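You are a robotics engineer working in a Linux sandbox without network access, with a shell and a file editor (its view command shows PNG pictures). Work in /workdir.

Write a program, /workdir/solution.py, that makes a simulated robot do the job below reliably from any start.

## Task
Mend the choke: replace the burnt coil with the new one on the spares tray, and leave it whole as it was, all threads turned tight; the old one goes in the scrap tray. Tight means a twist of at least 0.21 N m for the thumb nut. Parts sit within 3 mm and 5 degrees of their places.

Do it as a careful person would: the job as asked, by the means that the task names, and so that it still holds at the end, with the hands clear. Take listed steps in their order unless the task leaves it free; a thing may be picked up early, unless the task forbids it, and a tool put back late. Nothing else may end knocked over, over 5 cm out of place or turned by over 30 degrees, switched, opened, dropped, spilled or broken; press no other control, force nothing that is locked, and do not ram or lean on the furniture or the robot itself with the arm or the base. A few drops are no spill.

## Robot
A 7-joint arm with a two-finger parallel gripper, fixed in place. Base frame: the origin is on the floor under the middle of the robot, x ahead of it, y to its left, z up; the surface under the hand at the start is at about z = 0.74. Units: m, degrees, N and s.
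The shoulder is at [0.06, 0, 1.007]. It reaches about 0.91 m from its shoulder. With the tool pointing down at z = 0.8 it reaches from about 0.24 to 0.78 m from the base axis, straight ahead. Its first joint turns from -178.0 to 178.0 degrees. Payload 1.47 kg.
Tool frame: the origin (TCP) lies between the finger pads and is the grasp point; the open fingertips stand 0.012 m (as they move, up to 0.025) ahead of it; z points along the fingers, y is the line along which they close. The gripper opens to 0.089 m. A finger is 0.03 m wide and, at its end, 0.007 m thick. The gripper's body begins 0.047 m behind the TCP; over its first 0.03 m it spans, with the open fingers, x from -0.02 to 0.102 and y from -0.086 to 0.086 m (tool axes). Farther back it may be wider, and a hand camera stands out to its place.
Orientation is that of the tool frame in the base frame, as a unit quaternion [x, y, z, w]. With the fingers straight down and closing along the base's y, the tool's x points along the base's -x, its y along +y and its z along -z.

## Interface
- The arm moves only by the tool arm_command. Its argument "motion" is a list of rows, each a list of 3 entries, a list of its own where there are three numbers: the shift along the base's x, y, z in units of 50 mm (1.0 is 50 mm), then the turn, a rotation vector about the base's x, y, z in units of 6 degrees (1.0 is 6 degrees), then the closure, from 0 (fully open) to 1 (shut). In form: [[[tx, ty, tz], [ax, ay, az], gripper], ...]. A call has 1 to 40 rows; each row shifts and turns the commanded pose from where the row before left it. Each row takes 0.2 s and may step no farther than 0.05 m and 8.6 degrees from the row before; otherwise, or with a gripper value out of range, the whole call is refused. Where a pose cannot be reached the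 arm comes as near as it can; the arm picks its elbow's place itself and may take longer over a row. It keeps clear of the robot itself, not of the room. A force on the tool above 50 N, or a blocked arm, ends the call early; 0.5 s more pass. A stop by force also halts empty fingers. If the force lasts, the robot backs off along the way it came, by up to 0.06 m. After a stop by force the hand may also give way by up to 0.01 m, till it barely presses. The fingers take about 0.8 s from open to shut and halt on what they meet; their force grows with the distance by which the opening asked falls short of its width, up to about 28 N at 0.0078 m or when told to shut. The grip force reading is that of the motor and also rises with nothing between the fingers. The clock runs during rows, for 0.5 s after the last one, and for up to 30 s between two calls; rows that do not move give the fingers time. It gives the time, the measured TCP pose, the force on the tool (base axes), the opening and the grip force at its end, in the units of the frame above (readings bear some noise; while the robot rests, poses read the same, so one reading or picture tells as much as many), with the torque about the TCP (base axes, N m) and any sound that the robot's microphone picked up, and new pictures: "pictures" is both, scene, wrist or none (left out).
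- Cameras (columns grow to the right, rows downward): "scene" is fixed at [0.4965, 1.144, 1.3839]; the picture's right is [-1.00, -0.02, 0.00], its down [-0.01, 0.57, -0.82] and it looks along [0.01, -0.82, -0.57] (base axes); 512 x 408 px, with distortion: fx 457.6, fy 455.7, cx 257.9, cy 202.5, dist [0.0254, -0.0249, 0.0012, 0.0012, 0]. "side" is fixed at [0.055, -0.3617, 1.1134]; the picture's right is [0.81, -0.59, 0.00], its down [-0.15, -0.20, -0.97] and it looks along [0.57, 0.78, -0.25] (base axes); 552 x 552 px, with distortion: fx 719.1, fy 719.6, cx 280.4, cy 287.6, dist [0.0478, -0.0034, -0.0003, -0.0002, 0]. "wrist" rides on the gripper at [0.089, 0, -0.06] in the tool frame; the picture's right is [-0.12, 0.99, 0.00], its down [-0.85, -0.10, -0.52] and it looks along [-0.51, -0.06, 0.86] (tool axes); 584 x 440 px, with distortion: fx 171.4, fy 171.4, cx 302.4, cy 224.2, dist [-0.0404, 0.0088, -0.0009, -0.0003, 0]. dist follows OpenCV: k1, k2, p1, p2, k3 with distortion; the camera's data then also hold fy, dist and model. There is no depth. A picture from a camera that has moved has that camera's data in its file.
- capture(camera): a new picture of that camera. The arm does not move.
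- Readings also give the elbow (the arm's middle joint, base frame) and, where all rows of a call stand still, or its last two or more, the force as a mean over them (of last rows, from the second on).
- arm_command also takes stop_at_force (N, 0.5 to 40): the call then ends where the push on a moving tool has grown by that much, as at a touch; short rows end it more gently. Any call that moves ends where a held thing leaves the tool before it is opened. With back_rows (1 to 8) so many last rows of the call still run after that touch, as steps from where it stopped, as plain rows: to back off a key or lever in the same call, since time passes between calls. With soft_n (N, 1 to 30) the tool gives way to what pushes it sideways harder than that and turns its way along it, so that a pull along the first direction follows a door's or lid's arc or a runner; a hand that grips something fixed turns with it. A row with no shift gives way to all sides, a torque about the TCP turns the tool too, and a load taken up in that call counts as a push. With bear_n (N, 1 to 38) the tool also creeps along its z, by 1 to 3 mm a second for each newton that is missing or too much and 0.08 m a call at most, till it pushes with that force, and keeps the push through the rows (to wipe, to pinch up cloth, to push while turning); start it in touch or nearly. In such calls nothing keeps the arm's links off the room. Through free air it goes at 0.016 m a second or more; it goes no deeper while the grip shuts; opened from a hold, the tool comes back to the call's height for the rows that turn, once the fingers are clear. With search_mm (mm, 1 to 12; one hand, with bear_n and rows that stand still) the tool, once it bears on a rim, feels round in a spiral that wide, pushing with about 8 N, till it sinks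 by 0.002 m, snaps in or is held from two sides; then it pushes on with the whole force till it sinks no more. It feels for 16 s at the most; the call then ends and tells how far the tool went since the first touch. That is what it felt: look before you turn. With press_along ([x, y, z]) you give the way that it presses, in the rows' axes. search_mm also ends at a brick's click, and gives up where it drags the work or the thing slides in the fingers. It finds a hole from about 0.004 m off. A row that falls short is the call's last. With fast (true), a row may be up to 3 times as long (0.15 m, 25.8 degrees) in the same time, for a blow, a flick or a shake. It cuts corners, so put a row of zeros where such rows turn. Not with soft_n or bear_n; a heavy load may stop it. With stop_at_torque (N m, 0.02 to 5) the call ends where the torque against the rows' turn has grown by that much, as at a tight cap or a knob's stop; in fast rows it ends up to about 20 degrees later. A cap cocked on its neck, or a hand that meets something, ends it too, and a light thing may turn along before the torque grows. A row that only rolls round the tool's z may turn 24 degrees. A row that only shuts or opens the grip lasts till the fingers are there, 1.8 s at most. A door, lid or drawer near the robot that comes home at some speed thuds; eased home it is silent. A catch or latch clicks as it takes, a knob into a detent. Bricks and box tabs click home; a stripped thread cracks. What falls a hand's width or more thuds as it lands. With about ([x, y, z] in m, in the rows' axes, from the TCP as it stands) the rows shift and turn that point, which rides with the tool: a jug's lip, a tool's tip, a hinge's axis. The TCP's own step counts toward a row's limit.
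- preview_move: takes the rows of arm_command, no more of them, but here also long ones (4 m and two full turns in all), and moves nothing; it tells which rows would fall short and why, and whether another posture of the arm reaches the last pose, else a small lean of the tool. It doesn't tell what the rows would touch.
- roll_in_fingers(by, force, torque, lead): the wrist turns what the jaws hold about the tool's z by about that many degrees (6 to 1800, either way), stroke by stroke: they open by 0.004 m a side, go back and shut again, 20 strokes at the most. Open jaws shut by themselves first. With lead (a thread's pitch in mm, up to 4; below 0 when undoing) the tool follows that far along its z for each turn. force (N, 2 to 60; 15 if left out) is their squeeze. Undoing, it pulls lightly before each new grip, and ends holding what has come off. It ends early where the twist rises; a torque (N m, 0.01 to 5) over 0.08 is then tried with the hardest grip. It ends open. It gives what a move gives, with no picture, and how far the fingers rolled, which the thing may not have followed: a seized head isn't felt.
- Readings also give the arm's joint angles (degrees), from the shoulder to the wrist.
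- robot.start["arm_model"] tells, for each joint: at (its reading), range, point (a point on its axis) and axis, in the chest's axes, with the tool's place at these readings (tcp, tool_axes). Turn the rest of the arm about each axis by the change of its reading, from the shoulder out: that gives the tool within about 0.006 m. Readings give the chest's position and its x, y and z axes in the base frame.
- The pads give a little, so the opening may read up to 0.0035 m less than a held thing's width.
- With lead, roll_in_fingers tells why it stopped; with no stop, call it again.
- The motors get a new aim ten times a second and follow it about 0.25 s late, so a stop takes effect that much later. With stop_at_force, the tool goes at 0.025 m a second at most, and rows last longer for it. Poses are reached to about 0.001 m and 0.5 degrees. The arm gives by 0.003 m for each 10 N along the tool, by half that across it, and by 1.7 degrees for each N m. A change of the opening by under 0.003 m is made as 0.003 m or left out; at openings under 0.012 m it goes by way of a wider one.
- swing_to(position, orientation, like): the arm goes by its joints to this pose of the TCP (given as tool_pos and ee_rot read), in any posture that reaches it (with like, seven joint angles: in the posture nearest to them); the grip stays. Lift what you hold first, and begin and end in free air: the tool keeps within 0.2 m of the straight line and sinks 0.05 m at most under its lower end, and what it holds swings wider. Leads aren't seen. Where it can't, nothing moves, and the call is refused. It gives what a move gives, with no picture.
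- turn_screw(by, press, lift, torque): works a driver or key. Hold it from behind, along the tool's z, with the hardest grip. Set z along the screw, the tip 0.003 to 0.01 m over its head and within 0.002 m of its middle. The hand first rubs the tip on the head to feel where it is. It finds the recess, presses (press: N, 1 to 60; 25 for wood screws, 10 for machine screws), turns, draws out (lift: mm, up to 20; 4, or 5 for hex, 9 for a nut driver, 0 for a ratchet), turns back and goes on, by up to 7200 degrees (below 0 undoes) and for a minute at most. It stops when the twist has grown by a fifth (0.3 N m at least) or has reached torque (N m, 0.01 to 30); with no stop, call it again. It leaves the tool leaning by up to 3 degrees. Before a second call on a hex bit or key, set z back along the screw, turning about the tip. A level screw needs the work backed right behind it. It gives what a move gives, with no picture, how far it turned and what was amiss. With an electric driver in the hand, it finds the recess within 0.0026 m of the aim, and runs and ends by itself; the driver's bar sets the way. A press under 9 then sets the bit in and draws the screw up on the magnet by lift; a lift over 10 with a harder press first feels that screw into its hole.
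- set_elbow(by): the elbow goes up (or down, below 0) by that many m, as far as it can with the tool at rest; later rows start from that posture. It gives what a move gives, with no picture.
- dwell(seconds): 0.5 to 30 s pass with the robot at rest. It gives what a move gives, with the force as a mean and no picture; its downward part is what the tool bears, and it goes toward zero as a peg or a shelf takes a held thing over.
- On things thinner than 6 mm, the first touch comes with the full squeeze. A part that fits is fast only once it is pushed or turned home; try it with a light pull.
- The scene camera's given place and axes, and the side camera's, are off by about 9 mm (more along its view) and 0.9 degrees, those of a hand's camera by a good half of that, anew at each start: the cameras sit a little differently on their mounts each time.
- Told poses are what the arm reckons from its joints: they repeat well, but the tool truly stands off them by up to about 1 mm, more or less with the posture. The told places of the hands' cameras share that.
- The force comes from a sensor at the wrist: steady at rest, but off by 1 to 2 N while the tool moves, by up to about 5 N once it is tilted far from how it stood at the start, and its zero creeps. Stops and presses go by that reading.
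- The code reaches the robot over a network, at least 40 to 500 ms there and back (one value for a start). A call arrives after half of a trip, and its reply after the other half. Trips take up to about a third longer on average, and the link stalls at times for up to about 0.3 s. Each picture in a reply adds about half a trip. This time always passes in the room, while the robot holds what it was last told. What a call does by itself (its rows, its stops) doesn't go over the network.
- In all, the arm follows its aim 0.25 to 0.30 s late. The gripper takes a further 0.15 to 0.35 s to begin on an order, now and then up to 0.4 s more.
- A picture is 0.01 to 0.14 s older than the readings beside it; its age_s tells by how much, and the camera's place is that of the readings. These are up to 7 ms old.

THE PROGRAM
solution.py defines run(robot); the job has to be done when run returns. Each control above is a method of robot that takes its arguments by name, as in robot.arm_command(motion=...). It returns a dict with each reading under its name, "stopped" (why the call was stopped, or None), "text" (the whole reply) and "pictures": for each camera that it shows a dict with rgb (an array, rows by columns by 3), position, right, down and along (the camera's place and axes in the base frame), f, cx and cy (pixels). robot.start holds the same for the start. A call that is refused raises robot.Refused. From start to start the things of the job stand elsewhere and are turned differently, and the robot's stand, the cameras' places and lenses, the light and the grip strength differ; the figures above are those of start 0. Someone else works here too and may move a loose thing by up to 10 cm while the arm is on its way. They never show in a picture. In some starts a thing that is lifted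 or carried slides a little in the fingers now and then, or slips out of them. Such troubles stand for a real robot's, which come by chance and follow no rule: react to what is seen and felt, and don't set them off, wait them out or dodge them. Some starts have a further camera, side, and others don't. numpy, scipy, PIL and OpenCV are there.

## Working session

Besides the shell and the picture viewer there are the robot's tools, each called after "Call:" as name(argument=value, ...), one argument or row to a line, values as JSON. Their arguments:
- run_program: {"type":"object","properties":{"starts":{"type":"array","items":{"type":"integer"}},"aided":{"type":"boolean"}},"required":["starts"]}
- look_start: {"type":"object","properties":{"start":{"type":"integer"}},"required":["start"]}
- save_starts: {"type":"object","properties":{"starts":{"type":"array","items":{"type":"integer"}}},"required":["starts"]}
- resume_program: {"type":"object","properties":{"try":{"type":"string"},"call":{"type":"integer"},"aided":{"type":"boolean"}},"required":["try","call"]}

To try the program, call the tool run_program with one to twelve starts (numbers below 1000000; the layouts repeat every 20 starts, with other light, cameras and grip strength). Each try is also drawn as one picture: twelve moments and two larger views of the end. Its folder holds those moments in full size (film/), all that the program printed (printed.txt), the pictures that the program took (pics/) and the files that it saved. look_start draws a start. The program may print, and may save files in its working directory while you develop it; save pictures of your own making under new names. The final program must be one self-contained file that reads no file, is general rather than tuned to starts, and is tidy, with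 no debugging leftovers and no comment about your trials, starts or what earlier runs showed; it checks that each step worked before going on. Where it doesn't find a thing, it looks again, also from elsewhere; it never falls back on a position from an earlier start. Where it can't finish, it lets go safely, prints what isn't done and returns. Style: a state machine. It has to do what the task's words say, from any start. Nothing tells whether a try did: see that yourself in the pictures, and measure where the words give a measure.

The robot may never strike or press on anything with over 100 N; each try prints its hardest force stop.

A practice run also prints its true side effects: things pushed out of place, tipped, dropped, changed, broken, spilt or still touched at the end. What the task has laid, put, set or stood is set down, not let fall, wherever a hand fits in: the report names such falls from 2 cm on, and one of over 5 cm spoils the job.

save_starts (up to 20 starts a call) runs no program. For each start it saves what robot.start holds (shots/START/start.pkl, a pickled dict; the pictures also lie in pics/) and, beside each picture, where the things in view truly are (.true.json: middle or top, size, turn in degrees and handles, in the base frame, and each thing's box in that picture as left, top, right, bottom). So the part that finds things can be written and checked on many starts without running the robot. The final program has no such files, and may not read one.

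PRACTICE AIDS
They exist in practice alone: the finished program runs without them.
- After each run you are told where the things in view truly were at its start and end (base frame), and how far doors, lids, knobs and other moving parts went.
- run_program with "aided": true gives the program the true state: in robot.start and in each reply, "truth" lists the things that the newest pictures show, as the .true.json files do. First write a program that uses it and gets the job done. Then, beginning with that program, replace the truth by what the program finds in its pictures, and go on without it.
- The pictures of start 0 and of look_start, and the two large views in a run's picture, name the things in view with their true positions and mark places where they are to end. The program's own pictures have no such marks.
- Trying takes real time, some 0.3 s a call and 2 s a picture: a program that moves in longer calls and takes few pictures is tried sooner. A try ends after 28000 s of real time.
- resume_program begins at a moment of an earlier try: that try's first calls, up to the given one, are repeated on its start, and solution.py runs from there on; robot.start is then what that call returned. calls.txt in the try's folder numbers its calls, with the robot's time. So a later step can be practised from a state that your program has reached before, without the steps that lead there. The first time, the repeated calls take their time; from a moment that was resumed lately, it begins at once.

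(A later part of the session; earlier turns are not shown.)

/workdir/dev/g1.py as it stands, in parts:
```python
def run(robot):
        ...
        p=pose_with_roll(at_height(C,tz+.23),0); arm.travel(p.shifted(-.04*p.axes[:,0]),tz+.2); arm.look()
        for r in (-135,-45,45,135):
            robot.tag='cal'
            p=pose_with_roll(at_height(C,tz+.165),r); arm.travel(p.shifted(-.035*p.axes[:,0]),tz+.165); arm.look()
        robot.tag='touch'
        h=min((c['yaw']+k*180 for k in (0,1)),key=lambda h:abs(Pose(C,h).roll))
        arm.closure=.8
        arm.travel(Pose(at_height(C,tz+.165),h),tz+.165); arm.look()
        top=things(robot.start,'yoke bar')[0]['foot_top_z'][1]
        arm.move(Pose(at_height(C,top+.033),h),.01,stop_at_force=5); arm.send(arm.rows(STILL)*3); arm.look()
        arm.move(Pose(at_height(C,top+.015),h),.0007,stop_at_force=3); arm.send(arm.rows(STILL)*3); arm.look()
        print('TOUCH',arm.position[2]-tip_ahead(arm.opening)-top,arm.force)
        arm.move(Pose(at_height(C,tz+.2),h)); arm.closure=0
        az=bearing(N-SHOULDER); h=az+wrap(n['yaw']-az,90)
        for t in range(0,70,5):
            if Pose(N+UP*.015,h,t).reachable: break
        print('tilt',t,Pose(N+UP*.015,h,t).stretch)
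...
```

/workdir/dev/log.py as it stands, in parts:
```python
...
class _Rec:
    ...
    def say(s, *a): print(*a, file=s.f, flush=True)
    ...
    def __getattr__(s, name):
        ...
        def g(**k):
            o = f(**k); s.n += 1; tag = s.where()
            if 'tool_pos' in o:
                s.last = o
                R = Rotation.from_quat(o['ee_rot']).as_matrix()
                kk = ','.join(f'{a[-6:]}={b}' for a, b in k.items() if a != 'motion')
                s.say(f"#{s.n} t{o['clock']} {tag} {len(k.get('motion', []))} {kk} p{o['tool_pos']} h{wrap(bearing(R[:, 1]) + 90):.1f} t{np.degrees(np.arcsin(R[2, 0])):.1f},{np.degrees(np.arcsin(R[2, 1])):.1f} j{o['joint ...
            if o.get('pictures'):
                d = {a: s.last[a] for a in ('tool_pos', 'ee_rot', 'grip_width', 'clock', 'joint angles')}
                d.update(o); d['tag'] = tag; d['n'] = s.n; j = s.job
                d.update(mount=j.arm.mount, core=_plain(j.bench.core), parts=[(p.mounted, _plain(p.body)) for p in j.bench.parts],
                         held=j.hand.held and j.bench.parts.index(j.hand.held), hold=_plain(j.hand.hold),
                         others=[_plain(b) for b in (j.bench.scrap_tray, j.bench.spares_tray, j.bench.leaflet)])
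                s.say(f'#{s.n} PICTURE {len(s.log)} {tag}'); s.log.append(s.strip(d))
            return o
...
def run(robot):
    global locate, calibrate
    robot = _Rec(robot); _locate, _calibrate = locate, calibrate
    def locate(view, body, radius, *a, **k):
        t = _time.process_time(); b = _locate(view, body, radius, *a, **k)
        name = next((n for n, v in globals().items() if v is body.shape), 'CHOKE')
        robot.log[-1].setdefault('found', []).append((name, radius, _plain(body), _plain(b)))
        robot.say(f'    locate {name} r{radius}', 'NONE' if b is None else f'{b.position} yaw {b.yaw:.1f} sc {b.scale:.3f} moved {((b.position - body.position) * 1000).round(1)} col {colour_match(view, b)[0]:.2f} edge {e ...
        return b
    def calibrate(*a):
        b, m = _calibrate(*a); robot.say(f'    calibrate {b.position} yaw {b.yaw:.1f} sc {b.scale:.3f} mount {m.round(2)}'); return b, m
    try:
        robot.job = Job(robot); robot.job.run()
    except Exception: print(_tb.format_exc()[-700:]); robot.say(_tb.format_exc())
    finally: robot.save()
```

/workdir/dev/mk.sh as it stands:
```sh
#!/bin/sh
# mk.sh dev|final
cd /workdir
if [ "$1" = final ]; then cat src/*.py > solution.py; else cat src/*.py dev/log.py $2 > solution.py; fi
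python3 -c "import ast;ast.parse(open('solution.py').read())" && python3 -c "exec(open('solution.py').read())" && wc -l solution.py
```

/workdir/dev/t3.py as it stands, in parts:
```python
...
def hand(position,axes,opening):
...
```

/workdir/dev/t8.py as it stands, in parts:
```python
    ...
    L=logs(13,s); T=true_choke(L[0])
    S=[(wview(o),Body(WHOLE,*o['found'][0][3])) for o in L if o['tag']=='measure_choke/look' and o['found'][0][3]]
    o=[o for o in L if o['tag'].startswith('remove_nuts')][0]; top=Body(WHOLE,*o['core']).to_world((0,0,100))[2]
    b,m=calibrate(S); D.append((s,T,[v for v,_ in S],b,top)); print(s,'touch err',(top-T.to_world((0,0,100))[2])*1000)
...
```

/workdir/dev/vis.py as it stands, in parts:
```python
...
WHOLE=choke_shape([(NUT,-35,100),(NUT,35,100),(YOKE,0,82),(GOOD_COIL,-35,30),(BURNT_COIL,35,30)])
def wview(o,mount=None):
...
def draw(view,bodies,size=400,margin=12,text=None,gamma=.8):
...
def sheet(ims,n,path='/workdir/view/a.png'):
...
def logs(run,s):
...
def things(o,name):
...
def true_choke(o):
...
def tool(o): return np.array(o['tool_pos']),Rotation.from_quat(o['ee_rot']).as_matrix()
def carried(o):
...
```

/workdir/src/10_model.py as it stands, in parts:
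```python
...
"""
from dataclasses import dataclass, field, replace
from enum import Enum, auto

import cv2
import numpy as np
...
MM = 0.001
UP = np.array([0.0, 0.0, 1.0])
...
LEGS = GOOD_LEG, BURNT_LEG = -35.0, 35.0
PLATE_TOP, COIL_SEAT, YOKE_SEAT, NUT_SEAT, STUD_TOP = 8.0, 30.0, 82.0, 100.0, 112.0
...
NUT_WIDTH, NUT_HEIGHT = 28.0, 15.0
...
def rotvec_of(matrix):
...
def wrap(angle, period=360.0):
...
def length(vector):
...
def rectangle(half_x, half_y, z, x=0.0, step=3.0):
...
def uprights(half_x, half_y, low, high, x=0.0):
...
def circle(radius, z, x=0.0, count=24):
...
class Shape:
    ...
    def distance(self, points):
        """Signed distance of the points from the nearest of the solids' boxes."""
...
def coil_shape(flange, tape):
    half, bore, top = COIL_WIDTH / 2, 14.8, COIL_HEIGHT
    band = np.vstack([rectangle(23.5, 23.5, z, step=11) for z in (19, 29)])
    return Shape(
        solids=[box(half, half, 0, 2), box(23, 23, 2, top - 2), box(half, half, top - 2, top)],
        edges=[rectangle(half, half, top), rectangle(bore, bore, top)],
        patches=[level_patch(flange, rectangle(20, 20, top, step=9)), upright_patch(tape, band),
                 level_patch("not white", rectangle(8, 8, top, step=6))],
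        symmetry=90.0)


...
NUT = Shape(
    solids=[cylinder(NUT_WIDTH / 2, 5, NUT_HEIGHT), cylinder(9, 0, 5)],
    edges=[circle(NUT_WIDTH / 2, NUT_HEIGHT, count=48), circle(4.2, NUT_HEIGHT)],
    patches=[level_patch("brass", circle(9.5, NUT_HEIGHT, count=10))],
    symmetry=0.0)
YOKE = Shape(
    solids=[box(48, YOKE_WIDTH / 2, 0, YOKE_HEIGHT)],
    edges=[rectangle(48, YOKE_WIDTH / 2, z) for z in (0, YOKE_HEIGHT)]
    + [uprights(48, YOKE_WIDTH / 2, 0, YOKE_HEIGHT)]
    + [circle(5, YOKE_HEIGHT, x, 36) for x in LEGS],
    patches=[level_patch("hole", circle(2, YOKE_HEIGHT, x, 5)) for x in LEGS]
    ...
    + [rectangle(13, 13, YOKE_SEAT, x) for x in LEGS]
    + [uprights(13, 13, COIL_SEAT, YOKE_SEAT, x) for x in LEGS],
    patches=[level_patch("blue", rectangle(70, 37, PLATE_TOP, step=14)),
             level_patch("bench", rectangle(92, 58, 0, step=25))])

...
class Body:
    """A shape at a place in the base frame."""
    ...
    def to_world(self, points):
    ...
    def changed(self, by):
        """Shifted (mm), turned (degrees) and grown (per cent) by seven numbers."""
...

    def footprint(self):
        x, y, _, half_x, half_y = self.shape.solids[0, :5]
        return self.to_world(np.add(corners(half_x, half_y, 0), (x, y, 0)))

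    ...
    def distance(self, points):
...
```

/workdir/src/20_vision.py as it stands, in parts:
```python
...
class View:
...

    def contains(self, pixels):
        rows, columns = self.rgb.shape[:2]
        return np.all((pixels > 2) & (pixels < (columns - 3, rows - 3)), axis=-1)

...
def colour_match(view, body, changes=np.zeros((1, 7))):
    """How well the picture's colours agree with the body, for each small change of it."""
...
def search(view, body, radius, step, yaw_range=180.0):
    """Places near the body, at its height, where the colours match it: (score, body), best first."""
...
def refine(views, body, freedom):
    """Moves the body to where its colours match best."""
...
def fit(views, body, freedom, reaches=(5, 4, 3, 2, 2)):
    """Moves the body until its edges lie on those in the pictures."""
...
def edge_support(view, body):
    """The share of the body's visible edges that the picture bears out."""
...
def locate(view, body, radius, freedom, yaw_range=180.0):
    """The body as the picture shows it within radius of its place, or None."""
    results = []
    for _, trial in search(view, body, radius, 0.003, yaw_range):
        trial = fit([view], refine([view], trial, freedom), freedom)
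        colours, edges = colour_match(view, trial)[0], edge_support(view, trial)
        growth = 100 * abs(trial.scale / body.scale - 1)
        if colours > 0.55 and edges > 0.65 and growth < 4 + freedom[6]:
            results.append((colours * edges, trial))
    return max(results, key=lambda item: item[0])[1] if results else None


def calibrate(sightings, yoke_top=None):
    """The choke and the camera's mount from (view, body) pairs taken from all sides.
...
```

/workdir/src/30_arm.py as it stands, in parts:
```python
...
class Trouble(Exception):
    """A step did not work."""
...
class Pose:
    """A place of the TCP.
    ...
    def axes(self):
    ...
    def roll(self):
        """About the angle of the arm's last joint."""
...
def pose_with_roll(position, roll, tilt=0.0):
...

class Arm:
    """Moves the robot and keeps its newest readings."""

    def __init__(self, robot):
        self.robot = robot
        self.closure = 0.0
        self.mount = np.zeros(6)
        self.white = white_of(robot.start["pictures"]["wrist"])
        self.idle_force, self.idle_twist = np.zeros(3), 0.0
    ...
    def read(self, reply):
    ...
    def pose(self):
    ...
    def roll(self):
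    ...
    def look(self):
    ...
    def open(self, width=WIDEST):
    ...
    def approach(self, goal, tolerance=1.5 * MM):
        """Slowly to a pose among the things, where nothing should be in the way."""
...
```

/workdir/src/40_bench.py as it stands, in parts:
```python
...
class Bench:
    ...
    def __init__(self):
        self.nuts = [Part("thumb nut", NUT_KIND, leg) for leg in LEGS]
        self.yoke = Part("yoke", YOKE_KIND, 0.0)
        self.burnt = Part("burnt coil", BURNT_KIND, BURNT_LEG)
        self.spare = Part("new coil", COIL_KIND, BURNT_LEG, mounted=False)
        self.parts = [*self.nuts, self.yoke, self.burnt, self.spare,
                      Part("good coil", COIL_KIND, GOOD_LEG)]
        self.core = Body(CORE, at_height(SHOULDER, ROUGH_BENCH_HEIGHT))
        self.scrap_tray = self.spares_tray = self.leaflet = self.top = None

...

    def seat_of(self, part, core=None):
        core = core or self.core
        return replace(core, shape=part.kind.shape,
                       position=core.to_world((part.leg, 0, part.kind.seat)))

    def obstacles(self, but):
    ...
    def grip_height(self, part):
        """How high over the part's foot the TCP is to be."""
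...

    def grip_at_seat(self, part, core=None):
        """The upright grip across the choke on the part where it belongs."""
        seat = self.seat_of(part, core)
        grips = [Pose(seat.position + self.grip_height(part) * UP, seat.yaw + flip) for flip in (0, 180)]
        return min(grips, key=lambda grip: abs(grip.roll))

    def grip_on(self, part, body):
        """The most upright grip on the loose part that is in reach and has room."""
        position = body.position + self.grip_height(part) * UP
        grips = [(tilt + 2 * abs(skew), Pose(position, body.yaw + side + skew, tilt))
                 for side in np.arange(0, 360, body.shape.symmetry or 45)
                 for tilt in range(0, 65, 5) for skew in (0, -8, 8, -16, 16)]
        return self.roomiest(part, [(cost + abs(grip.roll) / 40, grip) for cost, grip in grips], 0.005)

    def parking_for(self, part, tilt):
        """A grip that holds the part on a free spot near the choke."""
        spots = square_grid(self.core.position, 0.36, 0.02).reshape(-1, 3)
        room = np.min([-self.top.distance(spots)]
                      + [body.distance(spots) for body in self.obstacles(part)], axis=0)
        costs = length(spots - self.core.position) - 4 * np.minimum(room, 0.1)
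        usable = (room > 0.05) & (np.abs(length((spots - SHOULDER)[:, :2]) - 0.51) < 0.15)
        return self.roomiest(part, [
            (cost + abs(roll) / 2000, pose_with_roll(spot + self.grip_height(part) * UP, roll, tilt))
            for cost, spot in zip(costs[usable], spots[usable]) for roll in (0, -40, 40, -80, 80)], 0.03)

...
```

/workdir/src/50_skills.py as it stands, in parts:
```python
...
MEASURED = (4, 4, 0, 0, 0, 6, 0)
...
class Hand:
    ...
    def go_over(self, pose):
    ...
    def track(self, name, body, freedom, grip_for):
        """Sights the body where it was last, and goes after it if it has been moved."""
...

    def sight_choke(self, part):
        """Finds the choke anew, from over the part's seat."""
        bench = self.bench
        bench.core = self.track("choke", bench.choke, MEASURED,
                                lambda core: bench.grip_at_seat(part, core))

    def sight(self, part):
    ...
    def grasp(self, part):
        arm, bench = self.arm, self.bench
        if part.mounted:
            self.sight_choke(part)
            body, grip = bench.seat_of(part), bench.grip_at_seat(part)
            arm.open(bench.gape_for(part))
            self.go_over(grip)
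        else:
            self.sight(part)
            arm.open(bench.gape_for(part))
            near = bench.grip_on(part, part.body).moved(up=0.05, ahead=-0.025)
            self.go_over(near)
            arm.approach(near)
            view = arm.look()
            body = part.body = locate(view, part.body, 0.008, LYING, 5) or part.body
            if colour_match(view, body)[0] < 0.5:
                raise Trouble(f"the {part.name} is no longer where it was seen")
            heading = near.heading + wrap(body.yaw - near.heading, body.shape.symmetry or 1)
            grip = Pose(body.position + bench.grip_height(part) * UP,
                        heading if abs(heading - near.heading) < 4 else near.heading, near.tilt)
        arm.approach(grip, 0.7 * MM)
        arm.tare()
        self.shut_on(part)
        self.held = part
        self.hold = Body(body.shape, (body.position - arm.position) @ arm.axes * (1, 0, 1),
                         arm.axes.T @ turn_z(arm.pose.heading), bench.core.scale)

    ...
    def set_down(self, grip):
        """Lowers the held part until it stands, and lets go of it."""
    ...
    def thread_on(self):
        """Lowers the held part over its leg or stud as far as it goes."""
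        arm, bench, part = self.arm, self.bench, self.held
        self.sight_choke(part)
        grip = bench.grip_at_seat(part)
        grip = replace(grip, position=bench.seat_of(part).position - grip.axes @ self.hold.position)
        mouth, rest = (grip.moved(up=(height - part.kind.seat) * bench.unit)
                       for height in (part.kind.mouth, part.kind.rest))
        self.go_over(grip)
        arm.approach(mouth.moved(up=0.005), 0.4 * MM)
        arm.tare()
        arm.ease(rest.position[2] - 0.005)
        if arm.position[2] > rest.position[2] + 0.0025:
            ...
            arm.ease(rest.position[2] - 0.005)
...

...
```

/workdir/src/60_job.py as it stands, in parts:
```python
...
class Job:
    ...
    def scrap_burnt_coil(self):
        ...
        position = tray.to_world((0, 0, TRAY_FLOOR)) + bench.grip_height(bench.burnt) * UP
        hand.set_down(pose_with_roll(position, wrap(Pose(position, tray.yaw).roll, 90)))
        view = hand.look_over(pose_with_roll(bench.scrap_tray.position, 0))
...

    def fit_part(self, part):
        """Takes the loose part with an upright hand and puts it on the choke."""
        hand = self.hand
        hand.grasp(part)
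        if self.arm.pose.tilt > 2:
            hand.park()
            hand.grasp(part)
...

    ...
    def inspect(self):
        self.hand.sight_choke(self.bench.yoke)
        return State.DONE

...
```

View /workdir/view/a.png

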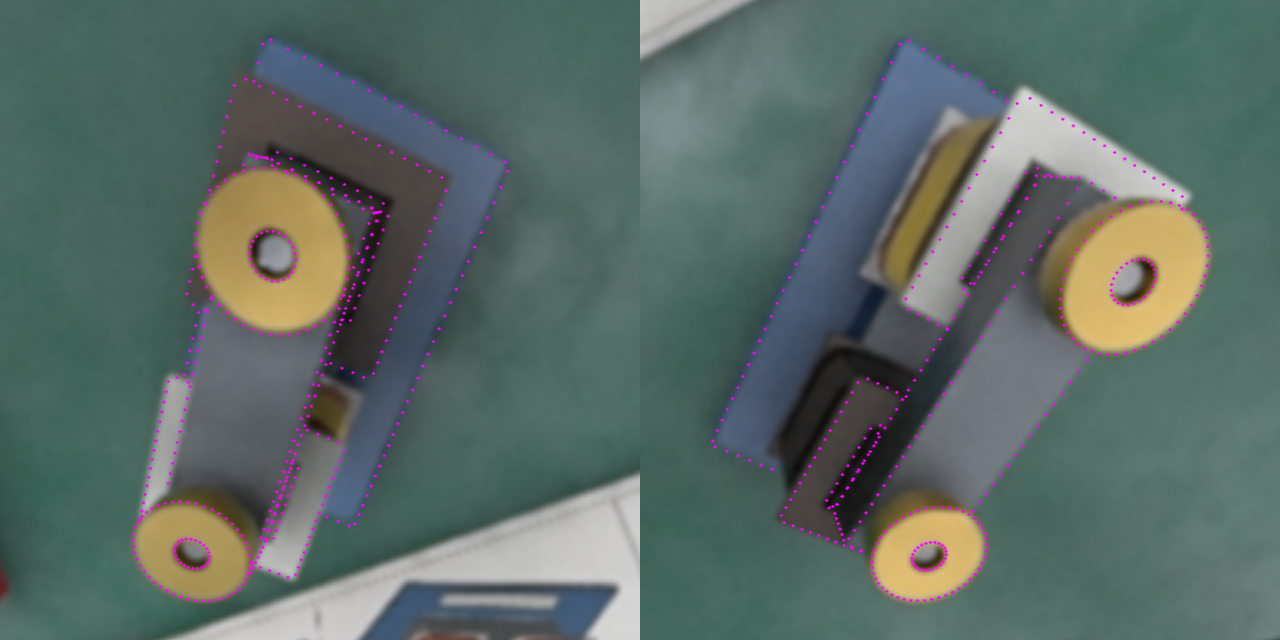

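```bash
cd /workdir && python3 - <<'E'
p='src/10_model.py'; s=open(p).read()
s=s.replace("edges=[circle(NUT_WIDTH / 2, NUT_HEIGHT, count=48),","edges=[circle(13.5, NUT_HEIGHT, count=48),")
s=s.replace('''    + [uprights(13, 13, COIL_SEAT, YOKE_SEAT, x) for x in LEGS],
''','''    + [uprights(13, 13, COIL_SEAT, YOKE_SEAT, x) for x in LEGS]
    + [circle(3.4, STUD_TOP, x, 36) for x in LEGS],
''')
open(p,'w').write(s)
p='src/20_vision.py'; s=open(p).read()
s=s.replace('''    for _, trial in search(view, body, radius, 0.003, yaw_range):
        trial = fit([view], refine([view], trial, freedom), freedom)
''','''    guesses = [refine([view], trial, freedom) for _, trial in search(view, body, radius, 0.003, yaw_range)]
    for guess in [body] + guesses:
        trial = fit([view], guess, freedom)
''')
s=s.replace('''    def contains(self, pixels):''','''    def seen_from(self, position, axes):
        """The same view, told in the frame with that place."""
        view = copy(self)
        view.told_eye, view.told_axes = (self.told_eye - position) @ axes, axes.T @ self.told_axes
        view.blockers = [body.seen_from(position, axes) for body in self.blockers]
        return view

    def contains(self, pixels):''')
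open(p,'w').write(s)
p='src/10_model.py'; s=open(p).read()
s=s.replace("from dataclasses import","from copy import copy\nfrom dataclasses import")
s=s.replace('''    def footprint(self):''','''    def seen_from(self, position, axes):
        """The same body, told in the frame with that place."""
        return replace(self, position=(self.position - position) @ axes, axes=axes.T @ self.axes)

    def footprint(self):''')
open(p,'w').write(s)
E
cd dev; cat > t7.py <<'E'
from vis import *
ims=[]
for s in (0,1,7,15):
    L=logs(13,s); T=true_choke(L[0])
    S=[(wview(o),Body(WHOLE,*o['found'][0][3])) for o in L if o['tag']=='measure_choke/look' and o['found'][0][3]]
    o=[o for o in L if o['tag'].startswith('remove_nuts')][0]; top=Body(WHOLE,*o['core']).to_world((0,0,100))[2]
    def rep(b,m): print(s,len(S),((b.position-T.position)*1000).round(1),'yaw %.1f sc %.3f (%.3f)'%(wrap(b.yaw-T.yaw),b.scale/T.scale,T.scale),m.round(2),[round(edge_support(v,b),2) for v,_ in S])
    b,m=calibrate(S); rep(b,m); b,m=calibrate([(v,b) for v,_ in S],top); rep(b,m)
    for i,o in enumerate(L):
        if 'sight_choke' in o['tag'] and o['held'] is not None:
            p,R=tool(o); v=wview(o,m).seen_from(p,R); h=replace(carried(o).seen_from(p,R),scale=b.scale)
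            tr=min((x for n in ('coil','yoke bar','thumb nut') for x in things(o,n)),key=lambda x:length(x['centre']-p))
            H={NUT:15,YOKE:18}.get(h.shape,48); t=(tr['centre']-p)@R+[0,0,H/2*T.scale*MM]
            F=(4,1,4,1,4,1,0); t0=time.time()
            f=fit([v],refine([v],h,F),F,(12,8,6,4,3,2))
            print('  ',i,H,'true',(t*1000).round(1),'fit-true',((f.position-t)*1000).round(1),rotvec_of(f.axes@h.axes.T).round(1),'col %.2f edge %.2f %.2fs'%(colour_match(v,f)[0],edge_support(v,f),time.time()-t0))
            if (s,o['held']) not in [k for k,_ in ims]: ims.append(((s,o['held']),draw(v,f,400,text=f'{s} {i}')))
sheet([i for _,i in ims],3)
E
python3 t7.py
```

```text
0 6 [-0.5 -1.4  2. ] yaw -0.4 sc 1.000 (1.052) [-0.21  3.97  1.13 -0.03  0.41 -0.32] [0.87, 0.93, 0.92, 0.9, 0.97, 0.94]
0 6 [-0.5 -1.4 -0.1] yaw -0.4 sc 1.001 (1.052) [-0.25  2.83  2.92 -0.06  0.43 -0.32] [0.87, 0.93, 0.93, 0.88, 0.97, 0.95]
1 6 [ 0.6  0.5 -0.1] yaw 0.4 sc 1.000 (1.069) [-5.25  2.64  1.51  0.34 -0.31  0.32] [0.93, 0.9, 0.87, 0.95, 0.92, 0.93]
1 6 [0.6 0.5 0.3] yaw 0.4 sc 1.000 (1.069) [-5.21  2.84  1.12  0.34 -0.32  0.32] [0.92, 0.9, 0.88, 0.94, 0.91, 0.94]
   21 48 true [ 2.7  0.9 54.6] fit-true [ 0.6 -0.5 -1.2] [ 0.1 -1.9  0.3] col 0.79 edge 0.95 0.02s
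   22 48 true [ 1.4 -0.  55.7] fit-true [ 1.1 -0.6 -1.7] [ 0.  -2.1  0.1] col 0.83 edge 0.92 0.02s
   23 48 true [ 1.6  1.  56.5] fit-true [ 1.1 -0.5 -2. ] [ 0.2 -2.1  0.2] col 0.84 edge 0.92 0.02s
   26 48 true [ 2.2  0.3 54.9] fit-true [ 1.  -0.6 -1.4] [ 0.1 -1.9  0.3] col 0.82 edge 0.89 0.02s
   27 48 true [ 1.6 -0.5 54.3] fit-true [ 1.4 -0.2 -1.3] [ 0.  -2.   0.1] col 0.81 edge 0.89 0.02s
   28 48 true [ 1.2  1.2 55.6] fit-true [ 2.  -1.  -1.5] [ 0.3 -1.9  0.5] col 0.79 edge 0.92 0.02s
   31 48 true [ 2.   1.  55.9] fit-true [ 0.6 -0.6 -1.6] [ 0.2 -2.   0.4] col 0.79 edge 0.91 0.02s
   32 48 true [ 0.9 -0.2 55.9] fit-true [ 1.   0.  -1.6] [-0.2 -2.1 -0.1] col 0.84 edge 0.91 0.02s
   33 48 true [ 1.2  0.2 55.1] fit-true [ 1.4 -0.5 -1.3] [-0.1 -1.9  0.1] col 0.79 edge 0.92 0.02s
7 6 [-0.4 -0.2 -2.7] yaw 0.1 sc 0.995 (1.069) [-7.15  3.43  5.23  0.17 -0.03 -0.05] [0.88, 0.81, 0.96, 0.87, 0.86, 0.83]
7 6 [-0.4 -0.2  0.8] yaw 0.1 sc 0.996 (1.069) [-7.15  5.25  2.2   0.16 -0.02 -0.05] [0.88, 0.81, 0.96, 0.87, 0.85, 0.84]
   21 48 true [ 5.1 -0.3 57.2] fit-true [ 1.1 -0.  -1.8] [ 0.1 -1.4  0.6] col 0.83 edge 0.88 0.02s
   22 48 true [ 4.7  0.4 57.4] fit-true [ 1.5 -0.8 -2.1] [ 0.1 -1.3  0.3] col 0.82 edge 0.87 0.02s
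   25 18 true [ 4.5 -0.2 31.4] fit-true [ 0.  -0.1  0.3] [ 0.8 -0.2  0.1] col 1.00 edge 0.92 0.02s
   26 18 true [ 4.6 -0.5 31.4] fit-true [-0.5  0.2  0.4] [ 0.7 -0.1  0.2] col 1.00 edge 0.86 0.03s
   29 18 true [ 5.9 -0.3 31. ] fit-true [-0.9 -0.2  0.8] [ 0.9 -0.1  0.1] col 1.00 edge 0.88 0.02s
   30 18 true [ 5.3  0.4 31. ] fit-true [-0.5 -0.2  0.8] [ 0.7 -0.1  0.1] col 1.00 edge 0.88 0.02s
15 5 [-0.1 -0.   4.4] yaw 0.4 sc 0.998 (1.035) [-4.08  3.07  3.64 -0.7   0.2   0.47] [0.97, 0.89, 0.88, 0.93, 0.9]
15 5 [-0.1 -0.   0.5] yaw 0.4 sc 0.998 (1.035) [-4.04  0.82  6.84 -0.7   0.21  0.47] [0.96, 0.9, 0.88, 0.93, 0.89]
   21 48 true [ 5.6  0.  54.1] fit-true [ 1.  -0.2 -1.4] [ 0.2 -1.9 -0.1] col 0.76 edge 0.94 0.02s
   22 48 true [ 5.6  0.4 55. ] fit-true [ 1.2 -0.3 -1.8] [ 0.2 -1.8 -0. ] col 0.78 edge 0.92 0.02s
   23 48 true [ 6.  0. 54.] fit-true [ 0.6 -0.1 -1.3] [ 0.2 -1.8 -0.1] col 0.77 edge 0.95 0.02s
   24 48 true [ 6.5 -0.  54. ] fit-true [ 0.3 -0.3 -2. ] [ 0.2 -1.7 -0. ] col 0.82 edge 0.92 0.02s
   27 18 true [ 6.5 -0.3 28.5] fit-true [-1.  -0.1  0.5] [ 0.2 -0.3  0.4] col 1.00 edge 0.94 0.02s
   28 18 true [ 5.8  0.1 29.5] fit-true [-0.7  0.1 -0.4] [-0.3 -0.3 -0.3] col 1.00 edge 0.95 0.02s
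   31 18 true [ 6.7 -0.2 28.7] fit-true [-1.1 -0.2  0.5] [ 0.3 -0.5  0.5] col 1.00 edge 0.96 0.02s
   34 15 true [ 4.8  0.3 30.9] fit-true [-1.2 -0.5  0.1] [ 0.  -0.2 -0.3] col 1.00 edge 1.00 0.02s
   37 15 true [ 6.4 -0.3 30.3] fit-true [-1.   0.3  0.4] [ 0.2  0.1 -0.3] col 1.00 edge 1.00 0.02s
   40 15 true [ 4.8  0.3 30.7] fit-true [-0.9 -0.4 -0.4] [-0.4 -0.5 -0.3] col 1.00 edge 1.00 0.02s
```

View /workdir/view/a.png

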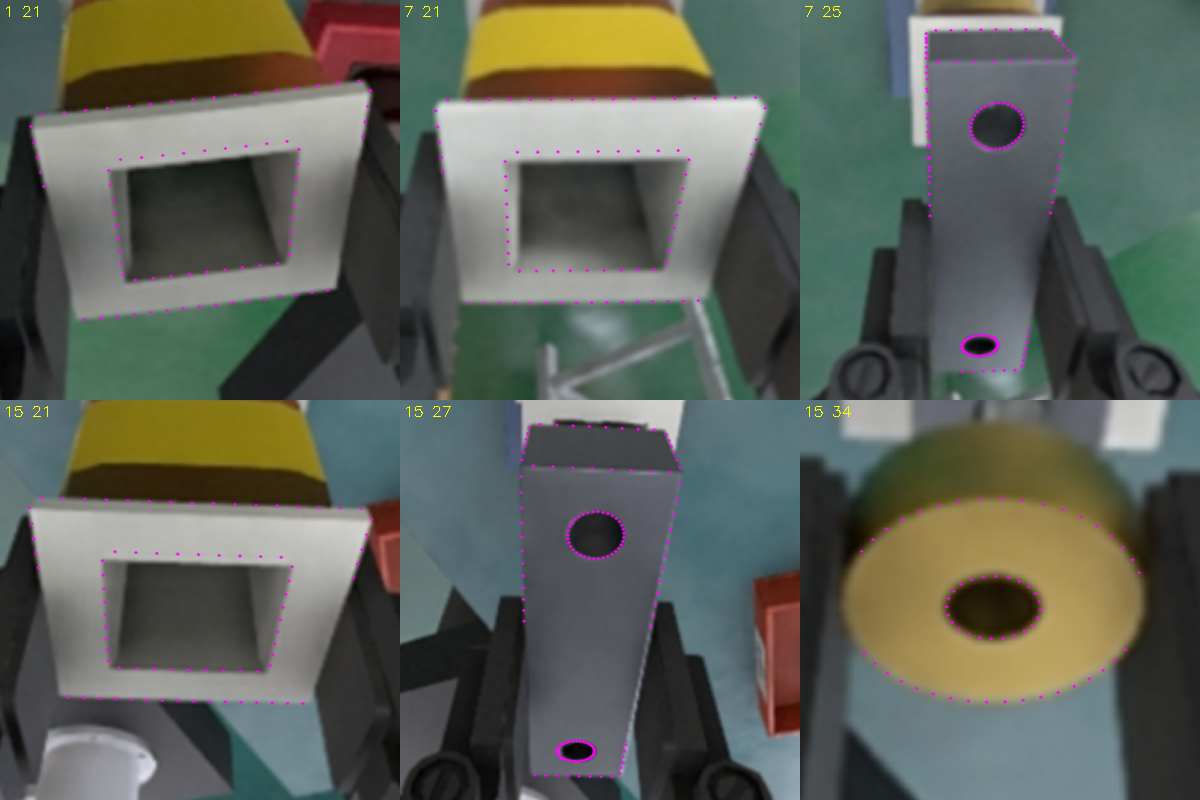

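```bash
cd /workdir && python3 - <<'E'
p='src/10_model.py'; s=open(p).read()
s=s.replace("edges=[rectangle(half, half, top), rectangle(bore, bore, top)],",
"edges=[rectangle(half, half, z) for z in (0, 2, top - 2, top)]\n        + [rectangle(bore, bore, z, step=2) for z in (0, top)],")
open(p,'w').write(s)
E
cd dev; python3 t7.py | grep -E "^[0-9]|  2[12] 48"; python3 t5.py 2>&1 | head -12
```

```text
0 6 [-0.5 -1.4  1.9] yaw -0.4 sc 1.001 (1.052) [-0.31  3.9   1.08 -0.07  0.45 -0.32] [0.86, 0.9, 0.94, 0.89, 0.96, 0.93]
0 6 [-0.5 -1.4 -0.3] yaw -0.4 sc 1.002 (1.052) [-0.42  2.75  2.82 -0.11  0.49 -0.33] [0.86, 0.9, 0.94, 0.9, 0.95, 0.94]
1 6 [ 0.5  0.5 -0.2] yaw 0.4 sc 1.001 (1.069) [-5.3   2.66  1.51  0.36 -0.3   0.33] [0.92, 0.86, 0.9, 0.93, 0.92, 0.91]
1 6 [0.5 0.5 0.3] yaw 0.4 sc 1.001 (1.069) [-5.27  2.87  1.11  0.35 -0.29  0.33] [0.92, 0.87, 0.9, 0.93, 0.92, 0.91]
   21 48 true [ 2.7  0.9 54.6] fit-true [-4.7  0.5  1.7] [ 0.5 -1.8  1. ] col 0.85 edge 0.72 0.03s
   22 48 true [ 1.4 -0.  55.7] fit-true [-2.  -0.3 -0. ] [-0.3 -1.3 -0.7] col 0.94 edge 0.74 0.03s
7 6 [-0.4 -0.2 -2.5] yaw 0.1 sc 0.996 (1.069) [-7.18  3.48  4.98  0.12 -0.02 -0.05] [0.91, 0.81, 0.96, 0.89, 0.89, 0.86]
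7 6 [-0.4 -0.2  0.8] yaw 0.1 sc 0.996 (1.069) [-7.17  5.15  2.19  0.11 -0.02 -0.05] [0.91, 0.8, 0.96, 0.88, 0.89, 0.86]
   21 48 true [ 5.1 -0.3 57.2] fit-true [ 1.3 -0.1 -1.6] [0.2 0.4 0.3] col 0.84 edge 0.96 0.03s
   22 48 true [ 4.7  0.4 57.4] fit-true [-10.8   0.9   4.3] [ 0.5 -6.2  0.6] col 0.97 edge 0.61 0.03s
15 5 [-0.1 -0.   4.4] yaw 0.4 sc 0.999 (1.035) [-4.08  3.07  3.61 -0.71  0.2   0.47] [0.96, 0.86, 0.84, 0.92, 0.91]
15 5 [-0.1 -0.   0.4] yaw 0.4 sc 0.999 (1.035) [-4.03  0.82  6.83 -0.71  0.2   0.48] [0.95, 0.87, 0.84, 0.92, 0.91]
   21 48 true [ 5.6  0.  54.1] fit-true [-12.8   0.7   5.6] [ 1.7 -6.4  1.5] col 0.95 edge 0.61 0.03s
   22 48 true [ 5.6  0.4 55. ] fit-true [-12.4   0.6   5. ] [ 1.7 -6.4  1.3] col 0.97 edge 0.63 0.03s
1 [ 0.2 -1.1] 0.6 1.015 0.81/0.97 [-0.  -0.6] 0.4 1.011 0.81/0.97
3 [-0.6  0.2] -0.8 1.009 0.78/0.94 [-0.7 -0.5] -0.6 1.010 0.81/0.95
5 [-0.7  0.4] 0.6 1.011 0.81/0.90 [-0.1  0.3] 0.6 1.014 0.81/0.93
6 [-0.5 -0. ] -0.3 1.007 0.80/1.00 [-0.2 -0.3] -0.1 1.008 0.81/0.95
7 [-0.1  0.2] 0.1 1.015 0.81/0.96 [-0.1  0. ] 0.1 1.009 0.81/0.89
9 [-0.   0.9] -0.1 1.017 0.81/1.00 [-0.2  0.4] -0.1 1.009 0.81/0.93
12 [0.5 0.2] -0.4 1.010 0.81/0.93 [ 0.7 -0.1] -0.3 1.008 0.81/0.99
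14 [-0.2 -0. ] 0.0 1.011 0.80/0.92 [ 0.1 -0.2] 0.1 1.011 0.81/1.00
15 [-0.1  0.1] 0.5 1.015 0.80/0.98 [-0.1 -0.2] 0.5 1.007 0.81/0.96
17 [1.6 0.7] 0.1 1.018 0.80/1.00 [0.9 0.4] 0.3 1.014 0.81/0.86
18 [-0.8 -0.8] -0.4 1.007 0.81/0.89 [-0.9 -0. ] -0.4 1.008 0.81/1.00
19 [-0.3 -0.6] -0.5 1.010 0.81/0.99 NONE
```

View /workdir/view/a.png

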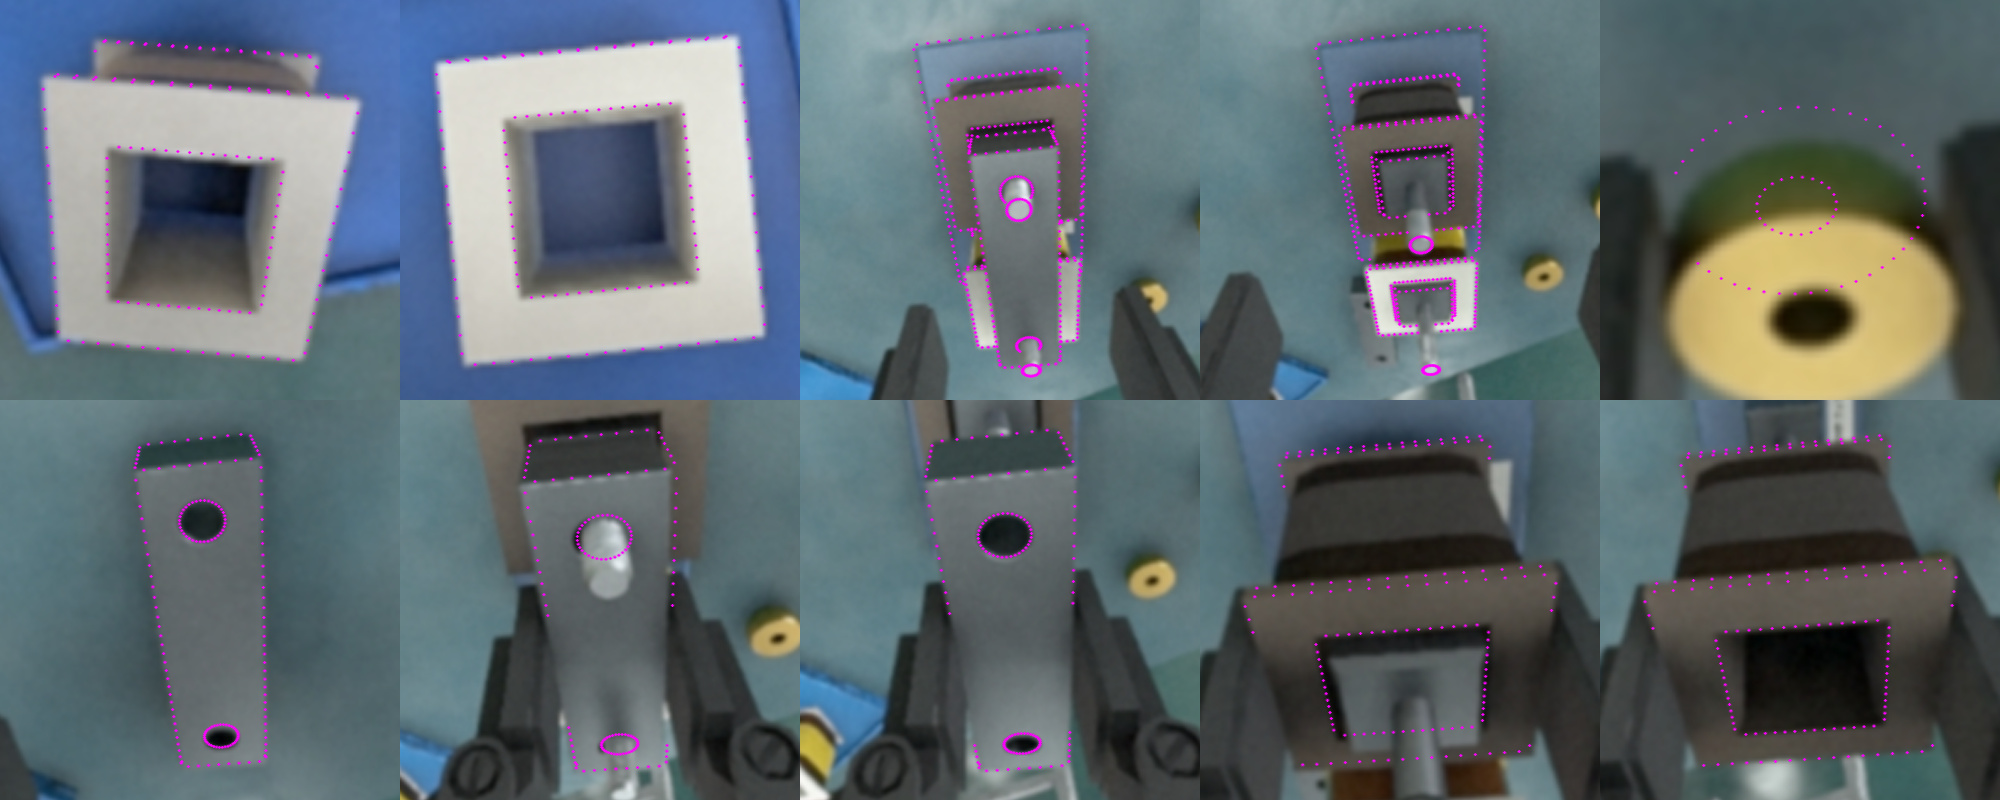

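```bash
cd /workdir && python3 - <<'E'
p='src/20_vision.py'; s=open(p).read()
s=s.replace('''def calibrate(''','''def locate_in_hand(view, body):
    """The held body as it may have slid between the fingers, or None; all in the tool frame."""
    fits = []
    for x, z, pitch in product((0, -4, 4), (0, 3, -3, 7), (0, -8, 8)):
        trial = fit([view], body.changed(np.array([x, 0, z, 0, pitch, 0, 0])),
                    (4, 1, 4, 1, 4, 1, 0), (10, 6, 4, 3, 2))
        fits.append((edge_support(view, trial), trial))
        if fits[-1][0] > 0.9:
            break
    support, trial = max(fits, key=lambda item: item[0])
    return trial if support > 0.7 else None


def calibrate(''')
open(p,'w').write(s)
p='src/10_model.py'; s=open(p).read()
s=s.replace("from enum import Enum, auto\n","from enum import Enum, auto\nfrom itertools import product\n")
open(p,'w').write(s)
p='dev/t7.py'; s=open(p).read()
s=s.replace("f=fit([v],refine([v],h,F),F,(12,8,6,4,3,2))","f=locate_in_hand(v,h) or h")
open(p,'w').write(s)

p='src/50_skills.py'; s=open(p).read()
s=s.replace('''    def sight_choke(self, part):
        """Finds the choke anew, from over the part's seat."""
        bench = self.bench
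        bench.core = self.track("choke", bench.choke, MEASURED,
                                lambda core: bench.grip_at_seat(part, core))
''','''    def sight_choke(self):
        self.bench.core = self.track("choke", self.bench.choke, MEASURED,
                                     lambda core: upright_pose(core.position, core.yaw + 90))

    def sight_held(self):
        """Sees how the part sits in the fingers now; gives the picture."""
        arm, view = self.arm, self.arm.look()
        seen = locate_in_hand(view.seen_from(arm.position, arm.axes), self.hold)
        self.hold = seen or self.hold
        if not seen or self.carried.tilt > 3:
            raise Trouble(f"the {self.held.name} sits askew in the fingers")
        view.blockers.append(self.carried)
        return view
''')
s=s.replace('''            self.sight_choke(part)
            body, grip''','''            self.sight_choke()
            body, grip''')
s=s.replace('''        self.sight_choke(part)
        grip = bench.grip_at_seat(part)
''','''        self.go_over(bench.grip_at_seat(part))
        if not locate(self.sight_held(), bench.choke, 0.004, MEASURED, 0):
            self.sight_choke()
            self.go_over(bench.grip_at_seat(part))
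        grip = bench.grip_at_seat(part)
''')
s=s.replace('''        self.go_over(grip)
        arm.approach(mouth''','''        arm.approach(mouth''')
open(p,'w').write(s)

p='src/30_arm.py'; s=open(p).read()
s=s.replace('''class Arm:''','''def upright_pose(position, heading, period=180.0):
    """Of the poses whose headings are whole periods from this one, that with the least roll."""
    return pose_with_roll(position, wrap(Pose(position, heading).roll, period))


class Arm:''')
open(p,'w').write(s)

p='src/40_bench.py'; s=open(p).read()
s=s.replace('''    def seat_of(self, part, core=None):
        core = core or self.core
        return replace(core, shape=part.kind.shape,
                       position=core.to_world((part.leg, 0, part.kind.seat)))
''','''    def seat_of(self, part):
        return replace(self.core, shape=part.kind.shape,
                       position=self.core.to_world((part.leg, 0, part.kind.seat)))
''')
a=s.index('    def grip_at_seat'); b=s.index('    def grip_on')
s=s[:a]+'''    def grip_at_seat(self, part):
        """The upright grip across the choke on the part where it belongs."""
        return upright_pose(self.seat_of(part).position + self.grip_height(part) * UP, self.core.yaw)

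'''+s[b:]
s=s.replace("np.min([-self.top.distance(spots)]","np.min([-0.7 * self.top.distance(spots)]").replace("usable = (room > 0.05)","usable = (room > 0.04)")
open(p,'w').write(s)

p='src/60_job.py'; s=open(p).read()
s=s.replace('''        hand = self.hand
        hand.grasp(part)
        if self.arm.pose.tilt > 2:''','''        hand = self.hand
        hand.sight_choke()
        hand.grasp(part)
        if self.arm.pose.tilt > 2:''')
s=s.replace("self.hand.sight_choke(self.bench.yoke)","self.hand.sight_choke()")
s=s.replace("hand.set_down(pose_with_roll(position, wrap(Pose(position, tray.yaw).roll, 90)))","hand.set_down(upright_pose(position, tray.yaw, 90))")
open(p,'w').write(s)

p='dev/log.py'; s=open(p).read()
s=s.replace("    global locate, calibrate\n","    global locate, calibrate, locate_in_hand\n    _lih = locate_in_hand\n    def locate_in_hand(view, body):\n        b = _lih(view, body); robot.say('    inhand', (body.position*1000).round(1), '->', 'NONE' if b is None else f'{(b.position*1000).round(1)} {rotvec_of(b.axes @ body.axes.T).round(1)} edge {edge_support(view, b):.2f}'); return b\n")
s=s.replace("replace('the force on the tool changed by as much as was asked for','FORCE')[8:70]","replace('the force on the tool changed','FORCE;').split(';')[0][8:70]")
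open(p,'w').write(s)
E
cd dev; python3 t7.py | grep -E "  2[12] 48"; cd ..; dev/mk.sh dev
```

```text
   21 48 true [ 2.7  0.9 54.6] fit-true [ 0.7 -0.4 -1. ] [0.1 0.1 0.2] col 0.81 edge 0.99 0.46s
   22 48 true [ 1.4 -0.  55.7] fit-true [ 0.9 -0.6 -1.4] [ 0.1 -0.2  0. ] col 0.85 edge 0.93 0.47s
   21 48 true [ 5.1 -0.3 57.2] fit-true [ 1.4 -0.  -1.6] [0.1 0.4 0.3] col 0.84 edge 0.95 0.09s
   22 48 true [ 4.7  0.4 57.4] fit-true [ 1.7 -0.8 -1.9] [0.1 0.5 0.2] col 0.84 edge 0.99 0.18s
   21 48 true [ 5.6  0.  54.1] fit-true [ 0.  -0.2 -0.7] [ 0.1 -0.4 -0.2] col 0.82 edge 0.91 0.04s
   22 48 true [ 5.6  0.4 55. ] fit-true [ 0.3 -0.2 -1.2] [ 0.2 -0.4 -0.2] col 0.84 edge 0.90 0.10s
1405 solution.py
```

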